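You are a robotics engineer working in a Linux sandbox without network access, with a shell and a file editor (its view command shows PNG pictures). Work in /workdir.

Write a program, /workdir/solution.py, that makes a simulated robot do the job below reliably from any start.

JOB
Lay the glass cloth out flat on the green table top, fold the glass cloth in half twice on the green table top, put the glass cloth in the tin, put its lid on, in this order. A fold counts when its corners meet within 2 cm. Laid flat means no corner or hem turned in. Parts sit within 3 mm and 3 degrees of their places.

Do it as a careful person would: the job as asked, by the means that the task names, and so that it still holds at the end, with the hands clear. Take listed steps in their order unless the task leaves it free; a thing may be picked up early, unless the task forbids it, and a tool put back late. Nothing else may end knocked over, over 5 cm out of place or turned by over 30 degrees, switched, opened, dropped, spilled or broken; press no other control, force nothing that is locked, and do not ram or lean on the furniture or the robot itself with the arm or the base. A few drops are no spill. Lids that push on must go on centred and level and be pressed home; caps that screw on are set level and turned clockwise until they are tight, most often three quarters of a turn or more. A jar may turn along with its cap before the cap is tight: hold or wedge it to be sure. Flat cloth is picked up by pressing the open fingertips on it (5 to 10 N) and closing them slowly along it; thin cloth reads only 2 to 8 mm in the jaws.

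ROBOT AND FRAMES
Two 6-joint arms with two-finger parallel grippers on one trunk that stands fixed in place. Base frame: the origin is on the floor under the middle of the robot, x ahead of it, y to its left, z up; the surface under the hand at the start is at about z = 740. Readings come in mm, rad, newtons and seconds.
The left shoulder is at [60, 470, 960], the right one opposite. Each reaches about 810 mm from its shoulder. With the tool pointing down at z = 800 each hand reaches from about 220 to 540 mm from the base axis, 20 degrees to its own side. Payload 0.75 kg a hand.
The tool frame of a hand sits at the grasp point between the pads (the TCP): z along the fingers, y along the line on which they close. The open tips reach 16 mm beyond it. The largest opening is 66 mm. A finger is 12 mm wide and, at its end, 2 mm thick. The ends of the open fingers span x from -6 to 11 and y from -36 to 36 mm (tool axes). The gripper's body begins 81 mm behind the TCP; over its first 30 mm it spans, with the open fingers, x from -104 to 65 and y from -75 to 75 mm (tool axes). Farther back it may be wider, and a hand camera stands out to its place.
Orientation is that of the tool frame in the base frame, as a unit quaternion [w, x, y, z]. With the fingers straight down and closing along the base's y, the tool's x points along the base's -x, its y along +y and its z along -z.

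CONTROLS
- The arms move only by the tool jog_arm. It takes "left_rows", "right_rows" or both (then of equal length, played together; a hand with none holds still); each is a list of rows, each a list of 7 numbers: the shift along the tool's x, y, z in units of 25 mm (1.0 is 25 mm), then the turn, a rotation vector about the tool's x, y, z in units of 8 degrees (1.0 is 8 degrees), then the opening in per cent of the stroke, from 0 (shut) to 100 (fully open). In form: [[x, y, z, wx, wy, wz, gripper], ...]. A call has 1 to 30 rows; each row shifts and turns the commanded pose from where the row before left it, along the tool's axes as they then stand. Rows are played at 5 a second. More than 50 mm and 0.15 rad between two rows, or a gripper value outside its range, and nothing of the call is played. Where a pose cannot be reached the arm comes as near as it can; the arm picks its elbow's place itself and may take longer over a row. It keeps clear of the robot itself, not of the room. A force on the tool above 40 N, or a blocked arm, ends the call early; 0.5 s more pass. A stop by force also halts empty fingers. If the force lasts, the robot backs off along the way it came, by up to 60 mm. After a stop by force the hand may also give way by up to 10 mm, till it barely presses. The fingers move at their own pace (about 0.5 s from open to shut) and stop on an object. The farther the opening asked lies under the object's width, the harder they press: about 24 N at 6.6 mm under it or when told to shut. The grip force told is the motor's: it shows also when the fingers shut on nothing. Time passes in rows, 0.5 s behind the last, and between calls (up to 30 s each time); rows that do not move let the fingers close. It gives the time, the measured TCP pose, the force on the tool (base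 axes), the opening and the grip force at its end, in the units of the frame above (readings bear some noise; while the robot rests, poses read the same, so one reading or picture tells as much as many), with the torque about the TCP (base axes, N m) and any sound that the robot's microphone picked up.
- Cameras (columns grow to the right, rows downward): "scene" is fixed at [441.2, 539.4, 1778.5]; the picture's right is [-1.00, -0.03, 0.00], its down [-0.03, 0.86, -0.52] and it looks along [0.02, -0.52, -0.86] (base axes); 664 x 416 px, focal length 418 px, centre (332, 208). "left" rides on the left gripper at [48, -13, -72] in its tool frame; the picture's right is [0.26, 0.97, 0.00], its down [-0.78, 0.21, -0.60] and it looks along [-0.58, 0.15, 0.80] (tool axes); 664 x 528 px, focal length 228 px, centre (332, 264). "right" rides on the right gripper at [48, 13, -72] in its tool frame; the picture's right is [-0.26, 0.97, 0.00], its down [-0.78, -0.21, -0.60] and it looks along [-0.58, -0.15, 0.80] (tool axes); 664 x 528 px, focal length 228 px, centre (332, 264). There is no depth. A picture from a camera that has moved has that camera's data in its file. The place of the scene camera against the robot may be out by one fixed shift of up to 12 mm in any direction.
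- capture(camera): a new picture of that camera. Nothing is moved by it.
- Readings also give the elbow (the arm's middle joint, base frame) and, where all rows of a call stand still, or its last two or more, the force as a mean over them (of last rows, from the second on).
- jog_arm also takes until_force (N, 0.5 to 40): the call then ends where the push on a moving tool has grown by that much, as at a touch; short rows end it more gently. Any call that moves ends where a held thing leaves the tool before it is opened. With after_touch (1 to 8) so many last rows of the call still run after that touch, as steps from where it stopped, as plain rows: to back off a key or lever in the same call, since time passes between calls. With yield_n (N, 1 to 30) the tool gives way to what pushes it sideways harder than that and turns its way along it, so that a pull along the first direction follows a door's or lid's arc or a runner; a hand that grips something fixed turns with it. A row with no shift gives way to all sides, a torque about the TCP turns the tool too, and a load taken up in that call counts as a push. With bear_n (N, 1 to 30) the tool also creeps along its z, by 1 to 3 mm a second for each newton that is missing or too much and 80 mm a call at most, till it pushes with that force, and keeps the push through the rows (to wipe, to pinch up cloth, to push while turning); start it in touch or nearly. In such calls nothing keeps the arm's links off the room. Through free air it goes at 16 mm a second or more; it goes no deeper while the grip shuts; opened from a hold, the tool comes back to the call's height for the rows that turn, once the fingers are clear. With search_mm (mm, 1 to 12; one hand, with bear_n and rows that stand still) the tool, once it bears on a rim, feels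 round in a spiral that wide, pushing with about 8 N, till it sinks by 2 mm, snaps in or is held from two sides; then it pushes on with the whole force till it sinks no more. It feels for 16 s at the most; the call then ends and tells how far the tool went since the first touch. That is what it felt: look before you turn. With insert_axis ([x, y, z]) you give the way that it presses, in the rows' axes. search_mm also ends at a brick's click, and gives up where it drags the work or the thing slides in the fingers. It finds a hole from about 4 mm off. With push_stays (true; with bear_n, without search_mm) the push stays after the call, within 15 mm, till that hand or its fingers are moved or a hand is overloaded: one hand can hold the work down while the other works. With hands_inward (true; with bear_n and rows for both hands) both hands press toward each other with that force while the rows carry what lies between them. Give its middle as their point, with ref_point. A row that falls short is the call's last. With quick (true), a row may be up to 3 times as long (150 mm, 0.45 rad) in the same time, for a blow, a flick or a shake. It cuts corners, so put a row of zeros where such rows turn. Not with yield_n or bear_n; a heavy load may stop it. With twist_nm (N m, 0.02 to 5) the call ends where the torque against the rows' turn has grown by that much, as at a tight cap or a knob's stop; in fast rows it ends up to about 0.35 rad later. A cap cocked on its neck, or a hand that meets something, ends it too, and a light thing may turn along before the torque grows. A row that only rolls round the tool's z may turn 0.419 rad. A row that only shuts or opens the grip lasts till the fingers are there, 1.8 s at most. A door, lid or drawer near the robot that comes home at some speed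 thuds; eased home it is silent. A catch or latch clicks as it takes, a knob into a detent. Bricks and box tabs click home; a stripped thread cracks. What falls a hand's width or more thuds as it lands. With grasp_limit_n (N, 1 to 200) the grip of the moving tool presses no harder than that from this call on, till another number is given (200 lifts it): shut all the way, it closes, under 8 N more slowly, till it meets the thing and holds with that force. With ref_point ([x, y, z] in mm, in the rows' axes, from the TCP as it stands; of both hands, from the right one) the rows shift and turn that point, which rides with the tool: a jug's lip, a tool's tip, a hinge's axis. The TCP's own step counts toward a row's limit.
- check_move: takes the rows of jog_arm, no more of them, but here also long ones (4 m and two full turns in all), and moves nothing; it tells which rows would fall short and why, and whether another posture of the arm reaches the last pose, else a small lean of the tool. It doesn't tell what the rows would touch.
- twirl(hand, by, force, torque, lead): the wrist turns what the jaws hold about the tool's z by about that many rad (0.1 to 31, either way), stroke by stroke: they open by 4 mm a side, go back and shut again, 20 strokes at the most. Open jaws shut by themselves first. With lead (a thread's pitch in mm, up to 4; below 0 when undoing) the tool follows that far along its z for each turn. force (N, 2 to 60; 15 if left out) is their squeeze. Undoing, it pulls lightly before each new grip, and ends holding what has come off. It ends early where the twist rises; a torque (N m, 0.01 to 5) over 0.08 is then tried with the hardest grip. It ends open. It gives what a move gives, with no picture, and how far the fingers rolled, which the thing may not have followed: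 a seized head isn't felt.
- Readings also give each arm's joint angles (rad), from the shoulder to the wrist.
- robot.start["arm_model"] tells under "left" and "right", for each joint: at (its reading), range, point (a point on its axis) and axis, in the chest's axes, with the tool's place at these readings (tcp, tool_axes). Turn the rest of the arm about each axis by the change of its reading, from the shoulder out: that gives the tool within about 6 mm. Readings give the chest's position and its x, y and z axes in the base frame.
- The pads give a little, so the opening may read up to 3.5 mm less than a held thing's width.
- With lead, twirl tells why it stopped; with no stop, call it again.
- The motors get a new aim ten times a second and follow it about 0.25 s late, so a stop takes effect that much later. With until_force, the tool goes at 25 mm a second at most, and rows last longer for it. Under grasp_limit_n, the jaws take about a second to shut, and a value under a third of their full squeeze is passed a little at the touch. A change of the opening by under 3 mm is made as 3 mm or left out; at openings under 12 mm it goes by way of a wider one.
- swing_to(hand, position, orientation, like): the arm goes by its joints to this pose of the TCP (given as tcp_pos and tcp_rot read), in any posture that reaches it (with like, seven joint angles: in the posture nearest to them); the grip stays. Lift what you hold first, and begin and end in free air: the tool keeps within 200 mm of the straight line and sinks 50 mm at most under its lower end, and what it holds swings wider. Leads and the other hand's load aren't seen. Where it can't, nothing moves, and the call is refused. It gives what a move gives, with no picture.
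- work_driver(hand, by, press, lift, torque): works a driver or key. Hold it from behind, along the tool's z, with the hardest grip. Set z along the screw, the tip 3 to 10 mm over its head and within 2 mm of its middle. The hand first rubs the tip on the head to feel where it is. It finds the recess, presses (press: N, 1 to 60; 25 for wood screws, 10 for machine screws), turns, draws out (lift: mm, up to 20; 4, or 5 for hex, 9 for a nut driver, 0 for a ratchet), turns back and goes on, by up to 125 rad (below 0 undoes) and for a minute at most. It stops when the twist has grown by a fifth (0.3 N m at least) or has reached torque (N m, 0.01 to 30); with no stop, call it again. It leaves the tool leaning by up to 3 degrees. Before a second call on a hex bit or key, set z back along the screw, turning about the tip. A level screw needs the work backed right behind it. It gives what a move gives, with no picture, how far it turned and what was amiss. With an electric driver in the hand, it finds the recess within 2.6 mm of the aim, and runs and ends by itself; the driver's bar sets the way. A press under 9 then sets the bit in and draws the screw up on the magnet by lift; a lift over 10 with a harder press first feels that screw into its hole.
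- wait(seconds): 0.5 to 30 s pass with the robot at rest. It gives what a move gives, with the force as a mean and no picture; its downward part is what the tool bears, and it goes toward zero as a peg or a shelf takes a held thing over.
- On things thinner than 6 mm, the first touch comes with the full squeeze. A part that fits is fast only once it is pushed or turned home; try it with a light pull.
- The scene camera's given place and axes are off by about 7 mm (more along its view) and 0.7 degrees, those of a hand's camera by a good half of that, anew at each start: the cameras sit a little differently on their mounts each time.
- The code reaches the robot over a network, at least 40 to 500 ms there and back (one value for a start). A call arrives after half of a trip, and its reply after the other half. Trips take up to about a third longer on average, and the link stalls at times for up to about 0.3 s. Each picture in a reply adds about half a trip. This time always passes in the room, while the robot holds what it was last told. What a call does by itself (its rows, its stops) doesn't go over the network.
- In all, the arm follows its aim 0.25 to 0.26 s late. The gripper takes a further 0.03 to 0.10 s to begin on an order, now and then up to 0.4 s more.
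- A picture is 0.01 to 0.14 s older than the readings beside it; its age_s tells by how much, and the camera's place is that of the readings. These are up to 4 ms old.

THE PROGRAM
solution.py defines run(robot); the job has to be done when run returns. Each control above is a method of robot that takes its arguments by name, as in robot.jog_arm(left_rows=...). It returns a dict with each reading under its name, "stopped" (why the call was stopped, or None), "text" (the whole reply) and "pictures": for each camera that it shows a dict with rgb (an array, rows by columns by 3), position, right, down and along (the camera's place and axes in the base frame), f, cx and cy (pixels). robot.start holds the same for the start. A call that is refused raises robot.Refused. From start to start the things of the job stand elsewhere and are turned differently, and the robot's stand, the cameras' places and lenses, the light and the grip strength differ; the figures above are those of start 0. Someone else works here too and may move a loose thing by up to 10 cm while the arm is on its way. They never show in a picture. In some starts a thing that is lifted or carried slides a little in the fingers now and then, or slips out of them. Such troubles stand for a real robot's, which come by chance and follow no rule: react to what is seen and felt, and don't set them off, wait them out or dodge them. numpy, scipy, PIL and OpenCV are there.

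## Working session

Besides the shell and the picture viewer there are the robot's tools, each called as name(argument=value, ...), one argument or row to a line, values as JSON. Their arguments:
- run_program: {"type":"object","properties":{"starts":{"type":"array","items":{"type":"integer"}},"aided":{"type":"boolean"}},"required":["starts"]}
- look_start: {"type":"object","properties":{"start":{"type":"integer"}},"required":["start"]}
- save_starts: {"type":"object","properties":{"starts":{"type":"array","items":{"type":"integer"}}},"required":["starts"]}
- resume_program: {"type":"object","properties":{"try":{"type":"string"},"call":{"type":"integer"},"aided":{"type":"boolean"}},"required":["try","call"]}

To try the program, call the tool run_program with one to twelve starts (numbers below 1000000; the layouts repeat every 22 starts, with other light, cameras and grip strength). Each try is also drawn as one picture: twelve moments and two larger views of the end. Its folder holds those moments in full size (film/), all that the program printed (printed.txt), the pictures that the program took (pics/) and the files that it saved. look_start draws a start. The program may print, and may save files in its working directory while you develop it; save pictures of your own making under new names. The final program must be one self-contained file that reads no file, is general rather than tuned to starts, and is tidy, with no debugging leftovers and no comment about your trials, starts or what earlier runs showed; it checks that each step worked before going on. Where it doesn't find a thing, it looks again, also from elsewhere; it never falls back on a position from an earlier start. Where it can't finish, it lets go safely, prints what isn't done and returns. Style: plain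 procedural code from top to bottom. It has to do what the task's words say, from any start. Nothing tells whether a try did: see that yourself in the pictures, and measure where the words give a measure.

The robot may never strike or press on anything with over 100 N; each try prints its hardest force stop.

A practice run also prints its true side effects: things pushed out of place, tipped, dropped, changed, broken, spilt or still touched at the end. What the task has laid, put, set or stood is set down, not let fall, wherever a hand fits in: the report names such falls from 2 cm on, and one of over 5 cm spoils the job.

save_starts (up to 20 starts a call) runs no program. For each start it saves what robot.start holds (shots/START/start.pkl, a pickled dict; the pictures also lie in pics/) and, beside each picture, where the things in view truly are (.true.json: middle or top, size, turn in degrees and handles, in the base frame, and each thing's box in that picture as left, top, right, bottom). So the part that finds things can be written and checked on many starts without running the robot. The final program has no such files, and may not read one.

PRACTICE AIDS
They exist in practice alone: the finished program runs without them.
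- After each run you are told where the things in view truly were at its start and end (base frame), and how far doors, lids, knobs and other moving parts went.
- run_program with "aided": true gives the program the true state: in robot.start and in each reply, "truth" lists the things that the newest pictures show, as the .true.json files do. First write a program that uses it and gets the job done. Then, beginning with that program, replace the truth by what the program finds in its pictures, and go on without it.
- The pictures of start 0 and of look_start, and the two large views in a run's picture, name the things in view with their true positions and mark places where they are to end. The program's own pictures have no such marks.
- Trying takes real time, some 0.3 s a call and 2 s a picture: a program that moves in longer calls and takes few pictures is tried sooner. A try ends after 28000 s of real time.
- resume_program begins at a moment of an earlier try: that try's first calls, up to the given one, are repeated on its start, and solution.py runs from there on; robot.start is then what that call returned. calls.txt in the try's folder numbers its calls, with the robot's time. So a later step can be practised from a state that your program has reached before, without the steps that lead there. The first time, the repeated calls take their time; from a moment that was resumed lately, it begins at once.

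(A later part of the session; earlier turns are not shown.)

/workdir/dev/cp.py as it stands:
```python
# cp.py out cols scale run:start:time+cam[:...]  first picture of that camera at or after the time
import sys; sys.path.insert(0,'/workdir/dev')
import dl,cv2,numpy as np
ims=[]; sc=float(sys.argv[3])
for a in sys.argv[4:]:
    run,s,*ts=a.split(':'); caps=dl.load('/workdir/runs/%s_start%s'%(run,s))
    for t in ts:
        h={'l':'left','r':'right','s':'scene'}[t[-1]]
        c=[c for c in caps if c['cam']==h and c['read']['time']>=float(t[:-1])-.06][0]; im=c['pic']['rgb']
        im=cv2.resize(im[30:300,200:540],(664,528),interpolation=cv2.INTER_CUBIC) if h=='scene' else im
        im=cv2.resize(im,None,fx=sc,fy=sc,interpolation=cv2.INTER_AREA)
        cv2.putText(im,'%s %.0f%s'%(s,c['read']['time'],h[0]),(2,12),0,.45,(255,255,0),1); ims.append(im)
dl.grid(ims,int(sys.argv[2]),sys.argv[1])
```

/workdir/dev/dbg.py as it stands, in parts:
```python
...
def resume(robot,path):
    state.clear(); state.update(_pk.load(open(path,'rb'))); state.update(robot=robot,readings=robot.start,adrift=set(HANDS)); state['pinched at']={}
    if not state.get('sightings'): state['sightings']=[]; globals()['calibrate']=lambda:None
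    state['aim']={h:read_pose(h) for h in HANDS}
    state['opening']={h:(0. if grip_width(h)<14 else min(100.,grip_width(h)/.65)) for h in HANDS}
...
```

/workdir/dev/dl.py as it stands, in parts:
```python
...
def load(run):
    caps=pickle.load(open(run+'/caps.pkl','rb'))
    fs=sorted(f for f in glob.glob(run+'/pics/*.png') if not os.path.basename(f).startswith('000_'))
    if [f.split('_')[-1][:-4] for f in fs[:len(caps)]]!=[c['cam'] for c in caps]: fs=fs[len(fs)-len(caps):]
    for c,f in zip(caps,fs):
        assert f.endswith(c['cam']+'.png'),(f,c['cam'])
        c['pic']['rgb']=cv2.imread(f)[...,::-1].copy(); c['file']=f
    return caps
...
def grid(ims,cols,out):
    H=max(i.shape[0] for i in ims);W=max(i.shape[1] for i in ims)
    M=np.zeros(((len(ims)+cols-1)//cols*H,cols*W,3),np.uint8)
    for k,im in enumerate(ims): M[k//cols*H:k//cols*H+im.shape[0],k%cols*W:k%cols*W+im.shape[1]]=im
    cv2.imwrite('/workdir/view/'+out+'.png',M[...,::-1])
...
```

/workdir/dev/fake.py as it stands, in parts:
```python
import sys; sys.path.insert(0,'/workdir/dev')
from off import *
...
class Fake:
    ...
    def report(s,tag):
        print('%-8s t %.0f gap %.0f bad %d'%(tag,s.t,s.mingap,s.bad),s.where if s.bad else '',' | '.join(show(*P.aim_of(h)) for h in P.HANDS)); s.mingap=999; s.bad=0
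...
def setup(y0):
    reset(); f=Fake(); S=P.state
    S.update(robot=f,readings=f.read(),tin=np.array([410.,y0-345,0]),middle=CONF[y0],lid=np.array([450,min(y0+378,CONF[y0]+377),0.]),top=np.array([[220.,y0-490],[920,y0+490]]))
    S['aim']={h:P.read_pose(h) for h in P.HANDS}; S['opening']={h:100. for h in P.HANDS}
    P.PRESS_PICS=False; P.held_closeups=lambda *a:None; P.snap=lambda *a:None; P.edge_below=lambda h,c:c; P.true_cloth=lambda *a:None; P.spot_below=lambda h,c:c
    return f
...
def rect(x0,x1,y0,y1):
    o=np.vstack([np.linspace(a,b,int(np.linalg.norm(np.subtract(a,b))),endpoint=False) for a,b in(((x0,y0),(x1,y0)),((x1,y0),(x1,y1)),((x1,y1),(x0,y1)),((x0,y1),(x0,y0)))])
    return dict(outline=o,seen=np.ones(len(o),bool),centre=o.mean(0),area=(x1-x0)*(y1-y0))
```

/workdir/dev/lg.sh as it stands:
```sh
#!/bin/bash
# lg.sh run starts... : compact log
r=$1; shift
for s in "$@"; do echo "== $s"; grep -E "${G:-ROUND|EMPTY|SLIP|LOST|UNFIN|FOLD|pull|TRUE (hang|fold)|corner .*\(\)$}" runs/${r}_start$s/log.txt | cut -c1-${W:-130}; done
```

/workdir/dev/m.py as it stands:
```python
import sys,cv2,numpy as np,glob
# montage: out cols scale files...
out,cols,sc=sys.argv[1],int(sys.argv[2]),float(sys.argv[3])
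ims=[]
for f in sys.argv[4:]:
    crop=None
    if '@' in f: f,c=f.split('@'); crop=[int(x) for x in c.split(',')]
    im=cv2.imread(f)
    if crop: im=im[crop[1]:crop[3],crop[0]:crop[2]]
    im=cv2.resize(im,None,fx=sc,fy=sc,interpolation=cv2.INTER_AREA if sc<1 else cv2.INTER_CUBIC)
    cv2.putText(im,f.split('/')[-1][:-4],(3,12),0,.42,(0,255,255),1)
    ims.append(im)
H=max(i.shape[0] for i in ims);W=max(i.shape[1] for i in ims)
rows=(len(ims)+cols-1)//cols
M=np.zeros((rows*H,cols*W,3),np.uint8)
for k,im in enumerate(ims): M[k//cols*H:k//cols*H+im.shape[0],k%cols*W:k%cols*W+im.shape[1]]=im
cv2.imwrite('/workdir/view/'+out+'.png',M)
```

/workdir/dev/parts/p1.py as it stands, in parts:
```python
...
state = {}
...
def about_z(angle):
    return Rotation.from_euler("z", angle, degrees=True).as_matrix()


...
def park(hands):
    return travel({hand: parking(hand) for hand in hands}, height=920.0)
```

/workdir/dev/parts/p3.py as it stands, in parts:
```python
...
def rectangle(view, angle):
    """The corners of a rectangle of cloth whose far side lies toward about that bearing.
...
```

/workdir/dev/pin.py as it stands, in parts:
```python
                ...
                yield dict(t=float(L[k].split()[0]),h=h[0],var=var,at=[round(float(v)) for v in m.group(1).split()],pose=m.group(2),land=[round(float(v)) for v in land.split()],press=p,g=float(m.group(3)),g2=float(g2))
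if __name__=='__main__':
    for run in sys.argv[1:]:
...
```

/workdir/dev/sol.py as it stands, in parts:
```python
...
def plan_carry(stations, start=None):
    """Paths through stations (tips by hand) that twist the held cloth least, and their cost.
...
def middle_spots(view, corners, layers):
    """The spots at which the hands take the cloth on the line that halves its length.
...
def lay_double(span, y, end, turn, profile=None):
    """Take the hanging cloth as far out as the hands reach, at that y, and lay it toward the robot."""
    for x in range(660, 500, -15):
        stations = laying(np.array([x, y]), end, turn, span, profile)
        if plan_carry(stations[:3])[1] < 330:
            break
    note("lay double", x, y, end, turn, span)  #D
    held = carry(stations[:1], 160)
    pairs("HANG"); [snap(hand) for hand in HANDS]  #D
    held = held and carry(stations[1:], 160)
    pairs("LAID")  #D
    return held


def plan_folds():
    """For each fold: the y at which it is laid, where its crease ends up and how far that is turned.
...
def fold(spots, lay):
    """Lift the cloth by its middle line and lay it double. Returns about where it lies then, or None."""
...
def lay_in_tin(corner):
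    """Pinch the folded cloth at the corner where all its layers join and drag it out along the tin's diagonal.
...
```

```bash
cd /workdir; cat > /tmp/t9.py <<'E'
import sys,os,time; sys.path.insert(0,'/workdir/dev')
import fake, sol as S, numpy as np
from fake import *
op,ol,oc=S.pinch,S.let_go,S.carry
def pin(spots,axes):
    f.held=2.5; op(spots,axes); f.report('pinch')
def lg(h,*a):
    f.report('end'); ol(h,*a)
def ca(st,sp):
    c=S.plan_carry(st)[1]; r=oc(st,sp)
    if c/len(st)>110 or f.bad or f.mingap<15: f.report('c %.0f'%(c/len(st)))
    return r
S.pinch,S.let_go,S.carry=pin,lg,ca; S.measure_tin=lambda *a:None; S.pairs=S.draw=S.dump_state=S.true_thing=lambda *a:None
S.note=lambda *a:print(*a) if a[0]=='lay double' else None
S.to_middle_line=lambda *a:np.zeros(2); S.table_view=lambda *a:None; S.redness=lambda *a:np.zeros(3)
def R(c,a,l,w):
    v=rect(-l/2,l/2,-w/2,w/2); v['outline']=v['outline']@S.about_z(a)[:2,:2].T+c; v['centre']=np.array(c); return v
def prep(y0):
    global f
    f=setup(y0); S.state.update(failed=[],hung=0,pulls=0,done=0); S.state['pinched at']={}; print('==',y0)
    S.find=lambda s,k,n=None,l=0:(n,)
    S.state['lid']=np.array([590.,y0+370,0]); return f
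if __name__=='__main__':
  for y0 in (-135,-85,-35,65,165):
    prep(y0); a,b=S.plan_folds()
    c=S.fold(S.middle_spots(None,S.rectangle(R([427,S.state['middle']],0,350,350),0),1),a); S.park(S.HANDS)
    st=S.rectangle(R(c,a[2],165,350),a[2]-np.sign(a[2])*90)
    c=S.fold(S.middle_spots(None,st,2),b); print(c); S.park(S.HANDS)
    if c is not None: print(S.lay_in_tin(S.rectangle(R(c,0,160,165),0)[1 if a[2]>0 else 0]))
E
python3 /tmp/t9.py
```

```text
== -135
pinch    t 13 gap 47 bad 0  (423 79 754) hd -90 tl -0 ro 0 | (424 -253 754) hd 90 tl -0 ro 0
lay double 660 -88 [335. -32.] -30.0 335.72151982930603
end      t 23 gap 38 bad 0  (419 113 747) hd -120 tl -0 ro 0 | (251 -177 747) hd 60 tl -10 ro 0
pinch    t 43 gap 32 bad 0  (349 -38 754) hd -30 tl 36 ro 0 | (463 -110 754) hd -30 tl -4 ro 0
lay double 660 -50.0 [335. -50.] 0.0 138.8207998464011
end      t 53 gap 41 bad 0  (335 19 747) hd -58 tl 25 ro 0 | (335 -119 747) hd -88 tl -20 ro 0
[421.5 -50. ]
pinch    t 76 gap 42 bad 0  (150 200 930) hd -70 tl -0 ro 0 | (358 8 754) hd 90 tl -0 ro 0
end      t 90 gap 125 bad 0  (150 200 930) hd -70 tl -0 ro 0 | (481 -409 754) hd -0 tl -0 ro 0
True
== -85
pinch    t 13 gap 48 bad 0  (424 124 754) hd -90 tl -0 ro 0 | (424 -207 754) hd 90 tl -0 ro 0
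lay double 660 -42 [335. -32.] -30.0 335.57890712342004
end      t 22 gap 38 bad 0  (419 113 747) hd -120 tl -0 ro 0 | (251 -177 747) hd 60 tl -10 ro 0
pinch    t 43 gap 32 bad 0  (349 -38 754) hd -30 tl 36 ro 0 | (463 -110 754) hd -30 tl -4 ro 0
lay double 660 -50.0 [335. -50.] 0.0 138.82079984640146
end      t 53 gap 41 bad 0  (335 19 747) hd -58 tl 25 ro 0 | (335 -119 747) hd -88 tl -20 ro 0
[421.5 -50. ]
pinch    t 76 gap 42 bad 0  (150 200 930) hd -70 tl -0 ro 0 | (358 8 754) hd 90 tl -0 ro 0
end      t 89 gap 125 bad 0  (150 200 930) hd -70 tl -0 ro 0 | (481 -359 754) hd -0 tl -0 ro 0
True
== -35
pinch    t 13 gap 48 bad 0  (424 166 754) hd -90 tl -0 ro 0 | (424 -166 754) hd 90 tl -0 ro 0
lay double 660 0 [335.  32.] 30.0 335.5365790899291
end      t 22 gap 38 bad 0  (251 177 747) hd -60 tl -10 ro 0 | (419 -113 747) hd 120 tl -0 ro 0
pinch    t 42 gap 38 bad 0  (463 110 754) hd 30 tl -4 ro 0 | (349 38 754) hd 30 tl 36 ro 0
lay double 660 -50.0 [335. -50.] 0.0 138.8207998464018
end      t 52 gap 40 bad 0  (335 19 747) hd 98 tl -30 ro 0 | (335 -119 747) hd 68 tl 20 ro 0
[421.5 -50. ]
pinch    t 75 gap 40 bad 0  (150 200 930) hd -70 tl -0 ro 0 | (359 -116 754) hd 90 tl -0 ro 0
end      t 89 gap 162 bad 0  (150 200 930) hd -70 tl -0 ro 0 | (339 -309 754) hd 0 tl -0 ro 0
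True
== 65
pinch    t 13 gap 48 bad 0  (424 198 754) hd -90 tl -0 ro 0 | (424 -133 754) hd 90 tl -0 ro 0
lay double 660 33 [335.  32.] 30.0 335.5627242208869
end      t 22 gap 38 bad 0  (251 177 747) hd -60 tl -10 ro 0 | (419 -113 747) hd 120 tl -0 ro 0
pinch    t 43 gap 38 bad 0  (463 110 754) hd 30 tl -4 ro 0 | (349 38 754) hd 30 tl 36 ro 0
lay double 660 -37.30000000000001 [335.  -37.3] 0.0 138.82079984640126
end      t 52 gap 40 bad 0  (335 32 747) hd 98 tl -30 ro 0 | (335 -107 747) hd 68 tl 20 ro 0
[421.5 -37.3]
pinch    t 76 gap 40 bad 0  (150 200 930) hd -70 tl -0 ro 0 | (359 -103 754) hd 90 tl -0 ro 0
end      t 88 gap 159 bad 0  (150 200 930) hd -70 tl -0 ro 0 | (339 -209 754) hd 0 tl -0 ro 0
True
== 165
pinch    t 13 gap 58 bad 0  (424 302 754) hd -90 tl -0 ro 0 | (423 -30 754) hd 90 tl 4 ro 0
lay double 660 138 [335.  104.7] 30.0 335.9873535861831
end      t 23 gap 39 bad 0  (251 250 747) hd -60 tl -10 ro 0 | (419 -41 747) hd 120 tl -0 ro 0
pinch    t 43 gap 39 bad 0  (464 182 754) hd 30 tl -4 ro 0 | (349 110 754) hd 30 tl 36 ro 0
lay double 660 62.7 [335.   62.7] 0.0 139.49341015445046
end      t 53 gap 36 bad 0  (335 132 747) hd 88 tl -30 ro 0 | (335 -7 747) hd 58 tl 15 ro 0
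[421.5  62.7]
pinch    t 76 gap 36 bad 0  (150 200 930) hd -70 tl -0 ro 0 | (358 -5 754) hd 90 tl -0 ro 0
c 2      t 88 gap 117 bad 11 ('right', array([ 485.2, -104.8, 1013.1]), np.False_) (150 200 930) hd -70 tl -0 ro 0 | (339 -251 754) hd 90 tl -0 ro 0
end      t 88 gap 999 bad 0  (150 200 930) hd -70 tl -0 ro 0 | (339 -251 754) hd 90 tl -0 ro 0
True
```

resume_program(
  try="013_start9",
  call=150,
  aided=true,
)

```text
start 9: the program ran to its end; ended at 309 s after 64 calls; force stops 0; side effects: none; picture: runs/032_start9/film.png
truly, at the start (base frame, mm): glass cloth middle [476.0, -150.0, 759.0], its own corners [[386.0, -132.0, 741.0], [399.0, -252.0, 741.0], [546.0, -132.0, 741.0], [444.0, -41.0, 741.0]], 24% lying open; green table top top [570.0, -135.0, 740.0], turned 90.0 degrees; tin top [410.0, -480.0, 744.0], turned -90.0 degrees; tin lid middle [408.0, 161.0, 757.0], turned -57.0 degrees; tin middle [410.0, -480.0, 765.0], turned -90.0 degrees
truly, at the end (base frame, mm): glass cloth middle [578.0, 42.0, 749.0], its own corners [[636.0, 184.0, 753.0], [512.0, -101.0, 741.0], [544.0, -116.0, 741.0], [695.0, 99.0, 741.0]], 30% lying open; green table top top [570.0, -135.0, 740.0], turned 90.0 degrees; tin top [410.0, -480.0, 744.0], turned -90.0 degrees; tin lid middle [467.0, 233.0, 757.0], turned -71.0 degrees; yellow sample tube middle [507.0, 429.0, 785.0], turned -90.0 degrees; blue sample tube middle [459.0, 429.0, 785.0], turned -90.0 degrees; red sample tube middle [507.0, 475.0, 785.0], turned -90.0 degrees; tube sleeve middle [411.0, 429.0, 775.0], turned -90.0 degrees; red sample tube middle [459.0, 475.0, 785.0], turned -90.0 degrees; blue sample tube middle [507.0, 521.0, 785.0], turned -90.0 degrees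; tube sleeve middle [411.0, 475.0, 775.0], turned -90.0 degrees; tube sleeve middle [363.0, 429.0, 775.0], turned -90.0 degrees; centrifuge tube rack middle [435.0, 475.0, 755.0], turned -90.0 degrees; yellow sample tube middle [459.0, 521.0, 785.0], turned -90.0 degrees; tube sleeve middle [363.0, 475.0, 775.0], turned -90.0 degrees; tube sleeve middle [411.0, 521.0, 775.0], turned -90.0 degrees
```

```bash
cd /workdir; grep -vE "^ *[0-9.]+   \." runs/032_start9/log.txt | cut -c1-200 | head -90
```

```text
221.7 VARIANT 0
221.7 WALL 00:56:59
221.7 ends 1.09 0.19
228.2 corner left [422.7 96.6] ()
228.2 stripe -1.00 19.2 3.5
228.2 corner right [426.2 -257.6] ()
228.2 stripe -1.50 18.5 2.86
233.4 landing left=[-2.20 3.9 4.2] right=[-3.1 -1.57 6.4]
235.5 pressed left=([1.64 2.05 3.5] 15.5) right=([-1.85 1.21 2.04] 16.5)
235.5 stripe 2.50 22.4 5.1
235.5 stripe 1.00 19.8 5.0
238.9 landing left=[1.96 1.47 6.8] right=[1.52 1.53 2.14]
240.9 pressed left=([1.68 1.98 3.6] 17.3)
240.9 stripe -1.50 21.0 4.6
251.3 closed left=([2.49 -4.1 3.5] 6.2 0.00) right=([2.60 2.65 1.81] 3.6 0.00)
252.7 TRUE taken open 0.91 top 756.0 ((259 93 745) (279 -256 751) (598 -247 746) (574 106 750))
256.2 lay double 660 -83.5 [335.0 -83.5] 0.00 334.6
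259.0 TRUE HANG open 0.12 top 928.0 ((624 88 749) (645 -255 771) (658 -249 744) (664 99 763))
259.0 PAIRS HANG (31 44)
265.1 TRUE LAID open 0.53 top 757.0 ((483 98 741) (485 -257 741) (521 -248 742) (495 107 749))
265.1 PAIRS LAID (17 37)
267.1 LOST stopped in row 3 (right hand): the held thing left the tool; the commanded pose is now the measured one ((left [352.7 90.6 798.3] [455.4 85.7 948.9]) (right [351.4 -247.8 809.2] [455.3 -243
267.1 lay double 660 -83.5 [335.0 -83.5] 0.00 334.6
270.3 TRUE HANG open 0.27 top 935.0 ((639 149 768) (485 -111 741) (512 -134 741) (656 124 780))
270.3 PAIRS HANG (33 35)
270.3 TRUE LAID open 0.28 top 935.0 ((623 145 768) (485 -111 741) (512 -134 741) (661 125 781))
270.3 PAIRS LAID (35 45)
276.9 lay double 660 -83.5 [335.0 -32.0] -30.0 334.6
279.6 TRUE HANG open 0.24 top 938.0 ((605 162 781) (514 -98 741) (546 -114 741) (689 107 780))
279.6 PAIRS HANG (36 100 266 272 278 285)
279.6 TRUE LAID open 0.24 top 938.0 ((611 164 781) (514 -98 741) (546 -114 741) (684 109 780))
279.6 PAIRS LAID (36 91)
294.0 TRUE survey open 0.30 top 782.0 ((636 184 753) (512 -101 741) (544 -116 741) (695 99 741))
297.9 TRUE survey open 0.30 top 782.0 ((636 184 753) (512 -101 741) (544 -116 741) (695 99 741))
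297.9 TRUE FOLD1 open 0.30 top 782.0 ((636 184 753) (512 -101 741) (544 -116 741) (695 99 741))
297.9 PAIRS FOLD1 (35 104 263 271 311 314)
297.9 STATE strip
297.9 folded? ([134.5 267.6 122.7 332.4] [7.6 5.3 4.6 22.6] [6.3 17.1 12.5 9.6])
297.9 ends 0.33 1.05
302.9 TRUE survey open 0.30 top 782.0 ((636 184 753) (512 -101 741) (544 -116 741) (695 99 741))
306.8 TRUE survey open 0.30 top 782.0 ((636 184 753) (512 -101 741) (544 -116 741) (695 99 741))
306.8 TRUE FOLD2 open 0.30 top 782.0 ((636 184 753) (512 -101 741) (544 -116 741) (695 99 741))
306.8 PAIRS FOLD2 (35 104 263 271 311 314)
306.8 STATE pad
306.8 WALL 01:02:44
306.8 folded? ([131.1 268.3 125.7 332.3] [7.4 5.3 4.9 22.5] [5.8 15.7 12.8 9.4])
```

```bash
cd /workdir; python3 dev/cp.py a 4 0.5 032:9:235l:235r:240l:252s:259l:259r:259s:265s; sed -n '/^251.3/,/^267.1/p' runs/032_start9/log.txt | grep "  \." | cut -c1-140
```

```text
251.3   . l [424.4 81.0 743.5] lag [3.6 -4.8 11.2] hd -89 tl 1 ro 1 F [-1.80 1.70 18.1] g 6.2 w77
251.3   . r [427.1 -243.4 741.8] lag [2.01 4.2 6.8] hd 91 tl 0 ro -1 F [-2.10 -0.60 17.7] g 3.6 w77
252.7   . l [420.0 84.3 745.8] lag [-4.4 3.2 -8.2] hd -89 tl -1 ro -1 F [-5.1 4.9 1.70] g 1.70 w82
252.7   . r [419.0 -246.4 742.9] lag [-8.1 -2.93 -11.1] hd 91 tl -1 ro 1 F [-1.40 -0.50 -0.20] g 2.90 w82
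256.2   . l [411.4 85.5 909.9] lag [-8.6 -0.74 -25.1] hd -90 tl -2 ro -2 F [-1.00 -2.00 -2.40] g 1.40 w92
256.2   . r [412.3 -248.2 917.8] lag [-6.7 0.17 -17.2] hd 91 tl -1 ro 2 F [-0.70 2.60 -2.10] g 1.70 w92
259.0   . l [651.7 82.0 915.8] lag [-8.3 -1.84 -19.2] hd -91 tl 18 ro 38 F [-8.7 5.3 0.50] g 1.40 w99
259.0   . r [651.8 -247.0 920.5] lag [-8.2 3.9 -14.5] hd 91 tl 9 ro -18 F [-6.8 -1.10 -1.00] g 1.70 w99
265.1   . l [338.6 83.8 745.0] lag [3.6 -0.02 -1.98] hd -89 tl 0 ro -0 F [4.7 -5.8 4.3] g 1.40 w123
265.1   . r [332.9 -251.5 742.9] lag [-2.05 -0.69 -4.1] hd 91 tl -0 ro 1 F [3.0 3.3 0.20] g 0.00 w123
```

View /workdir/view/a.png

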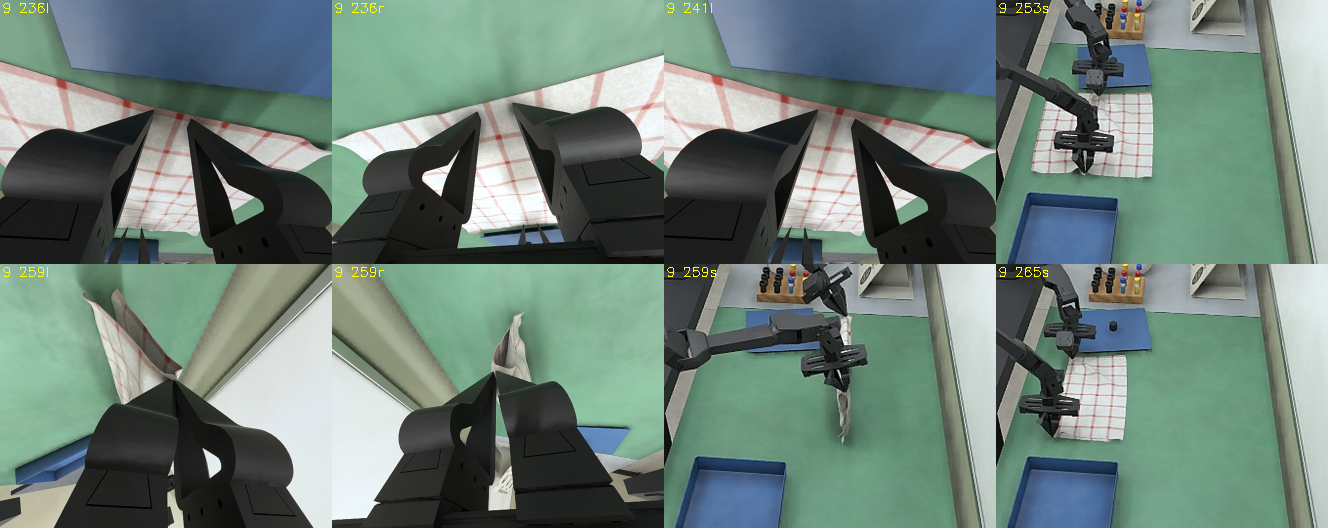

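```bash
cd /workdir; cat > dev/tc.py <<'E'
# tc.py run start t0 t1: true corners at each capture
import sys,pickle,numpy as np
caps=pickle.load(open('/workdir/runs/%s_start%s/caps.pkl'%tuple(sys.argv[1:3]),'rb')); last=None
for c in caps:
    t=c['read']['time']
    if float(sys.argv[3])<=t<=float(sys.argv[4]):
        for k in c['truth'] or []:
            if k['name']=='glass cloth' and 'own_corners' in k:
                s=str(np.array(k['own_corners']).astype(int).tolist())
                if s!=last: print('%.1f'%t,c['cam'][0],s,k['top_z'],k['lies_open'])
                last=s
E
python3 dev/tc.py 032 9 0 266; python3 dev/cp.py a 2 1.0 032:9:235r:259r;  python3 dev/m.py b 2 1.0 $(ls runs/032_start9/pics/*scene.png | sed -n '2p;3p' | sed 's/$/@230,90,400,260/') >/dev/null; python3 - <<'E'
import sys; sys.path.insert(0,'/workdir/dev')
import dl,cv2
caps=dl.load('/workdir/runs/032_start9'); ims=[]
for c in caps:
    if c['cam']=='scene' and c['read']['time']<266: ims.append(cv2.resize(c['pic']['rgb'][90:240,220:400],None,fx=3.6,fy=3.6,interpolation=cv2.INTER_CUBIC))
dl.grid(ims,2,'b')
E
```

```text
221.7 l [[246, 92, 744], [252, -254, 751], [606, -254, 748], [595, 99, 750]] 751.0 1.0
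235.5 l [[249, 94, 743], [255, -255, 751], [606, -254, 748], [594, 98, 750]] 751.0 0.98
240.9 l [[247, 93, 744], [255, -255, 751], [606, -253, 748], [594, 100, 750]] 751.0 0.98
252.7 s [[259, 93, 745], [279, -256, 751], [598, -247, 746], [574, 106, 750]] 756.0 0.91
259.0 s [[624, 88, 749], [645, -255, 771], [658, -249, 744], [664, 99, 763]] 928.0 0.12
259.0 l [[625, 88, 749], [644, -255, 772], [657, -250, 744], [663, 99, 763]] 928.0 0.11
259.0 r [[628, 89, 749], [645, -255, 771], [658, -249, 744], [670, 99, 763]] 928.0 0.12
265.1 s [[483, 98, 741], [485, -257, 741], [521, -248, 742], [495, 107, 749]] 757.0 0.53
```

View /workdir/view/b.png

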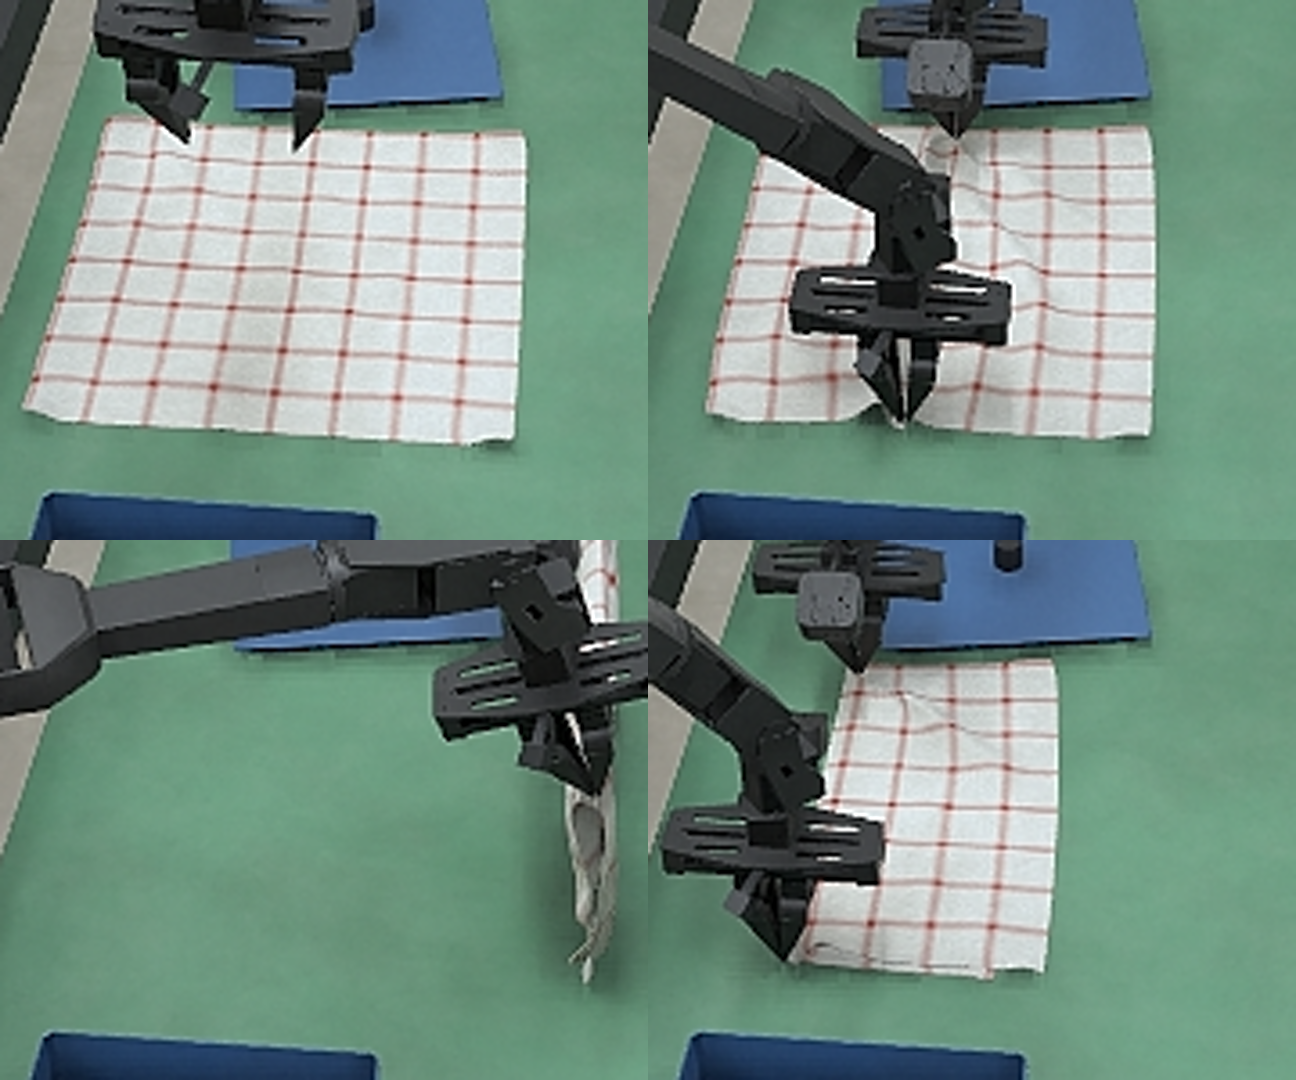

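```bash
cd /workdir; python3 - <<'E'
import sys; sys.path.insert(0,'/workdir/dev')
import dl,cv2
caps=dl.load('/workdir/runs/032_start9'); ims=[]
for c in caps:
    t=c['read']['time']
    if c['cam']!='scene' and 235<t<260:
        im=c['pic']['rgb']; im=im[120:320,220:460] if t<250 else im[40:290,170:470]
        im=cv2.resize(im,(600,500),interpolation=cv2.INTER_CUBIC); cv2.putText(im,'%.0f%s'%(t,c['cam']),(2,14),0,.5,(255,255,0)); ims.append(im)
dl.grid([ims[k] for k in(2,1,3,4)],2,'b')
E
```

```text
(no output)
```

View /workdir/view/b.png

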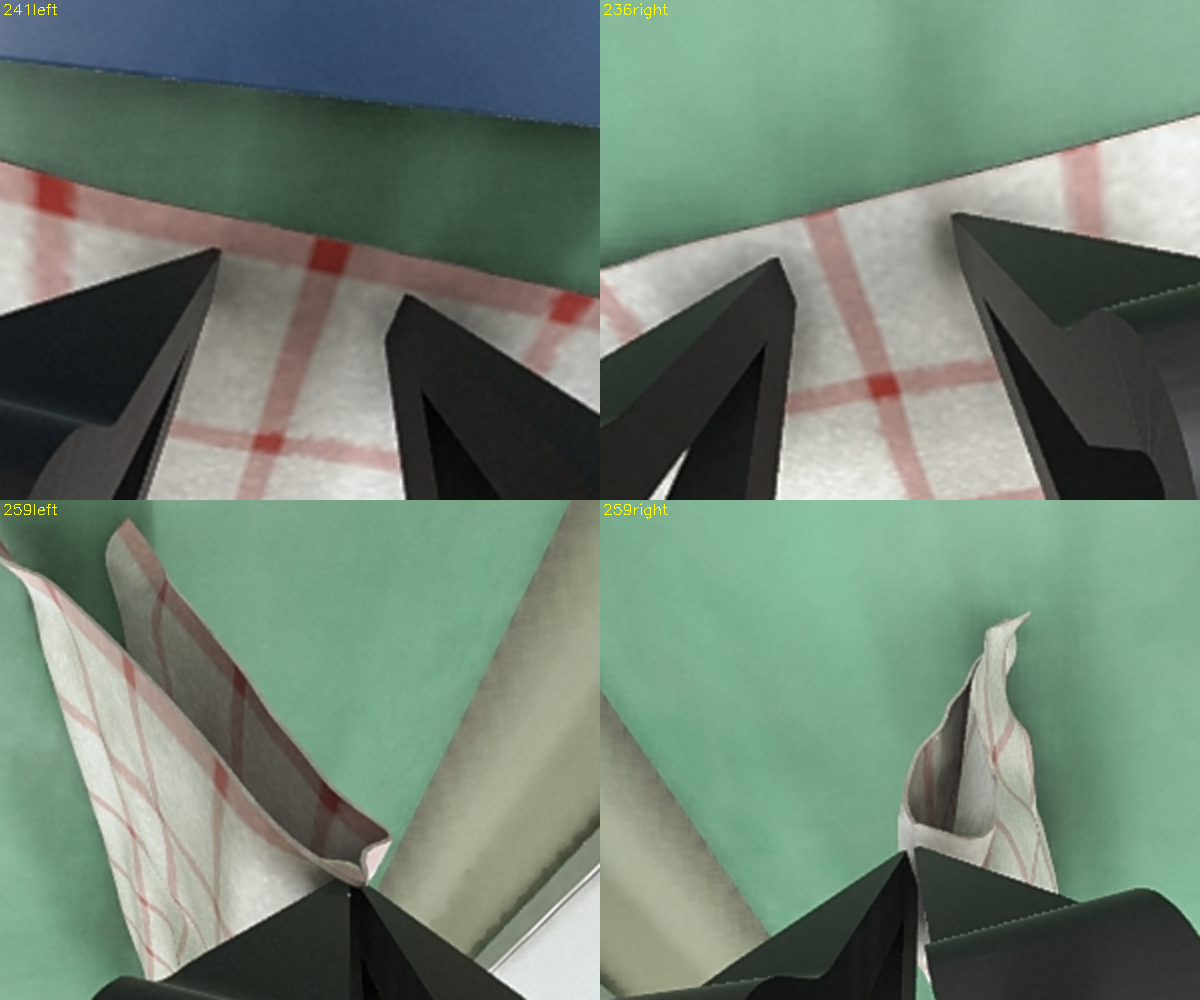

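```bash
cd /workdir; grep -vE "^ *[0-9.]+   \." runs/031_start9/log.txt | cut -c1-170 | sed -n '/STATE strip/,$p'; python3 dev/tc.py 031 9 280 400;  python3 - <<'E'
import sys; sys.path.insert(0,'/workdir/dev')
import dl
print([('%.0f%s'%(c['read']['time'],c['cam'][0])) for c in dl.load('/workdir/runs/031_start9')])
E
G="HELD|PAIRS FOLD|ROUND 2" dev/lg.sh 029 0 1 2 3 4 6 7 13 18 | cut -c1-120
```

```text
286.3 STATE strip
293.3 corner left [396.8 233.8] place=[394.6 243.8] inward=-92.7 index=283 angles=[83.5 84.7 87.6]
293.3 corner right [258.1 132.0] place=[264.3 129.2] inward=0.67 index=356 angles=[108.1 111.2 101.3]
298.7 landing left=[-0.76 0.31 14.7] right=[-1.84 1.15 8.3]
300.7 pressed left=([6.2 -0.71 13.7] 22.6) right=([-1.21 2.69 7.8] 11.8)
304.5 LOST stopped in row 3 (left hand): the held thing left the tool; the commanded pose is now the measured one ((left [409.7 211.9 767.9] [400.5 215.8 749.1]) (right [
310.1 closed left=([9.6 -10.3 14.2] 8.2 0.00) right=([5.1 8.4 8.5] 10.3 -0.00)
311.5 beyond left [29.0 13.9] [22.9 21.3]
311.5 beyond right [28.9 14.2] [36.2 13.1]
311.5 HELD [[44.9 21.3] [58.2 13.3]] span 135.5 apart 139.6 side 172.1
311.5 TRUE taken open 0.46 top 775.0 ((280 128 742) (451 -130 748) (460 -143 741) (279 125 741))
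321.6 TRUE out open 0.35 top 912.0 ((494 -80 866) (302 -98 741) (307 -13 741) (472 97 774))
321.6 free ([-17.3 109.7] [8.5 -98.1]) ([262.7 99.7] [288.5 -108.1])
325.0 free ([-16.3 138.9] [14.8 -96.6]) ([263.7 128.9] [294.8 -106.6])
327.9 free (False [13.1 -93.0]) (False [293.1 -103.0])
327.9 TRUE mid open 0.29 top 823.0 ((361 -69 781) (303 -99 741) (306 -13 741) (435 112 756))
331.4 END lag [[1.72 5.3] [-2.38 1.15]] miss [[4.5 -3.1] [5.2 0.64]]
331.4 TRUE end open 0.28 top 790.0 ((349 -71 747) (303 -100 741) (306 -14 741) (418 113 759))
335.5 pressed left=([6.8 1.97 7.3] 6.9) right=([0.73 2.69 6.7] 5.0)
337.2 pressed left=([6.9 1.97 7.1] 8.0) right=([1.20 3.4 6.6] 11.0)
337.2 TRUE pressed open 0.28 top 780.0 ((341 -69 741) (305 -101 741) (299 -15 741) (414 113 762))
341.4 TRUE swept open 0.29 top 777.0 ((300 -76 741) (275 -108 741) (272 -20 741) (388 110 760))
344.9 TRUE free open 0.30 top 775.0 ((292 -79 743) (266 -110 741) (262 -19 741) (385 111 759))
355.0 TRUE survey open 0.30 top 775.0 ((292 -79 743) (266 -110 741) (262 -19 741) (385 111 759))
358.6 TRUE survey open 0.30 top 775.0 ((292 -79 743) (266 -110 741) (262 -19 741) (385 111 759))
358.6 TRUE FOLD2 open 0.30 top 775.0 ((292 -79 743) (266 -110 741) (262 -19 741) (385 111 759))
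358.6 PAIRS FOLD2 (41 67 91 180 212 252)
358.6 STATE pad
358.6 WALL 00:43:56
286.3 l [[265, 131, 743], [477, -134, 749], [479, -149, 742], [265, 131, 741]] 769.0 0.48
300.7 l [[266, 144, 741], [473, -133, 749], [476, -148, 742], [267, 139, 740]] 768.0 0.47
311.5 s [[280, 128, 742], [451, -130, 748], [460, -143, 741], [279, 125, 741]] 775.0 0.46
321.6 s [[494, -80, 866], [302, -98, 741], [307, -13, 741], [472, 97, 774]] 912.0 0.35
325.0 l [[442, -68, 850], [303, -99, 741], [307, -13, 741], [439, 111, 769]] 902.0 0.3
325.0 r [[441, -68, 850], [303, -99, 741], [307, -13, 741], [441, 111, 769]] 902.0 0.3
327.9 l [[362, -69, 781], [303, -99, 741], [306, -13, 741], [435, 112, 756]] 823.0 0.29
327.9 r [[361, -69, 781], [303, -99, 741], [306, -13, 741], [435, 112, 756]] 823.0 0.29
331.4 s [[349, -71, 747], [303, -100, 741], [306, -14, 741], [418, 113, 759]] 790.0 0.28
337.2 s [[341, -69, 741], [305, -101, 741], [299, -15, 741], [414, 113, 762]] 780.0 0.28
341.4 s [[300, -76, 741], [275, -108, 741], [272, -20, 741], [388, 110, 760]] 777.0 0.29
341.4 l [[300, -76, 741], [275, -108, 741], [271, -20, 741], [388, 110, 760]] 777.0 0.29
344.9 s [[292, -79, 743], [266, -110, 741], [262, -19, 741], [385, 111, 759]] 775.0 0.3
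['222l', '222r', '222s', '229l', '229r', '236l', '236r', '248s', '248l', '248r', '258s', '258l', '258r', '261l', '261r', '264l', '264r', '264s', '268s', '272s', '272l', '272r', '276s', '276l', '276r', '280s', '280l', '280r', '286l', '286r', '286s', '286s', '293l', '293r', '301l', '301r', '312s', '312l', '312r', '322s', '322l', '322r', '325l', '325r', '328l', '328r', '328s', '331s', '337s', '337l', '337r', '341s', '341l', '341r', '345s', '345l', '345r', '355l', '355r', '355s', '359l', '359r', '359s', '359s']
== 0
202.3 HELD [[18.6 18.5] [20.4 20.9]] span 308.2 side 348.7
426.9 HELD [[16.9 17.2] [22.0 22.5]] span 305.9 side 345.6
481.6 HELD [[19.6 24.9] [28.5 26.5]] span 110.7 side 164.0
514.7 ROUND 2 8 area 0.25
== 1
244.8 HELD [[16.7 15.7] [25.2 19.5]] span 307.7 side 348.4
307.5 HELD [[25.1 30.4] [37.4 19.6]] span 108.3 side 160.6
344.1 ROUND 2 4 area 0.38
521.0 HELD [[18.2 17.7] [18.3 18.2]] span 314.0 side 359.2
611.5 HELD [[14.7 28.4] [24.5 27.1]] span 104.6 side 165.4
651.4 ROUND 2 7 area 0.30
== 2
213.2 HELD [[22.7 32.6] [18.7 18.3]] span 286.0 side 359.5
283.5 HELD [[24.0 27.2] [26.5 23.6]] span 104.5 side 179.5
328.9 ROUND 2 3 area 0.21
== 3
203.8 HELD [[16.5 16.0] [17.3 16.4]] span 307.5 side 351.2
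261.5 HELD [[22.3 21.6] [20.4 29.0]] span 106.7 side 164.9
295.7 ROUND 2 4 area 0.27
== 4
== 6
178.5 HELD [[17.0 19.6] [21.4 18.9]] span 309.0 side 357.3
== 7
412.6 HELD [[17.5 18.5] [18.1 15.5]] span 313.8 side 357.2
488.6 HELD [[30.5 21.6] [17.0 26.6]] span 108.5 side 170.0
538.5 ROUND 2 7 area 0.26
== 13
281.7 HELD [[16.1 16.0] [12.5 13.9]] span 308.6 side 340.5
336.3 HELD [[19.4 27.9] [23.2 24.1]] span 110.3 side 174.2
373.2 ROUND 2 5 area 0.29
== 18
```

```bash
cd /workdir; python3 dev/cp.py a 4 0.5 031:9:286s:300l:300r:311s:311l:311r:321s:321l:321r:327s:331s:358s; G="PAIRS NOW|HELD" W=90 dev/lg.sh 029 0 1 2 3 6 7 13 | grep -A1 -E "HELD|==" | grep -E "PAIRS|=="
```

```text
== 0
 25.0 PAIRS NOW (93 127 134 144 191 247)
233.8 PAIRS NOW (8 17)
459.3 PAIRS NOW (8 22)
514.7 PAIRS NOW (22 41 42 99 124 137)
== 1
 26.7 PAIRS NOW (125 133 142 147 148 223)
283.0 PAIRS NOW (26 31)
344.1 PAIRS NOW (27 193 204 212 213 232)
559.3 PAIRS NOW (9 13)
651.4 PAIRS NOW (93 121 148 151 207 213)
== 2
 30.5 PAIRS NOW (128 131 169 175 193 261)
259.7 PAIRS NOW (8 21)
328.9 PAIRS NOW (12 29 29 157 160 185)
== 3
 24.9 PAIRS NOW (86 132 146 146 165 227)
238.5 PAIRS NOW (9 23)
295.7 PAIRS NOW (9 13 22 82 90 103)
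== 6
 24.8 PAIRS NOW (58 107 138 146 187 189)
213.0 PAIRS NOW (18 19)
== 7
 18.0 PAIRS NOW (124 139 201 206 222 292)
460.9 PAIRS NOW (7 20)
538.5 PAIRS NOW (17 21 37 42 46 52)
== 13
 34.3 PAIRS NOW (78 138 143 144 186 210)
315.5 PAIRS NOW (10 28)
373.2 PAIRS NOW (65 148 185 204 220 271)
```

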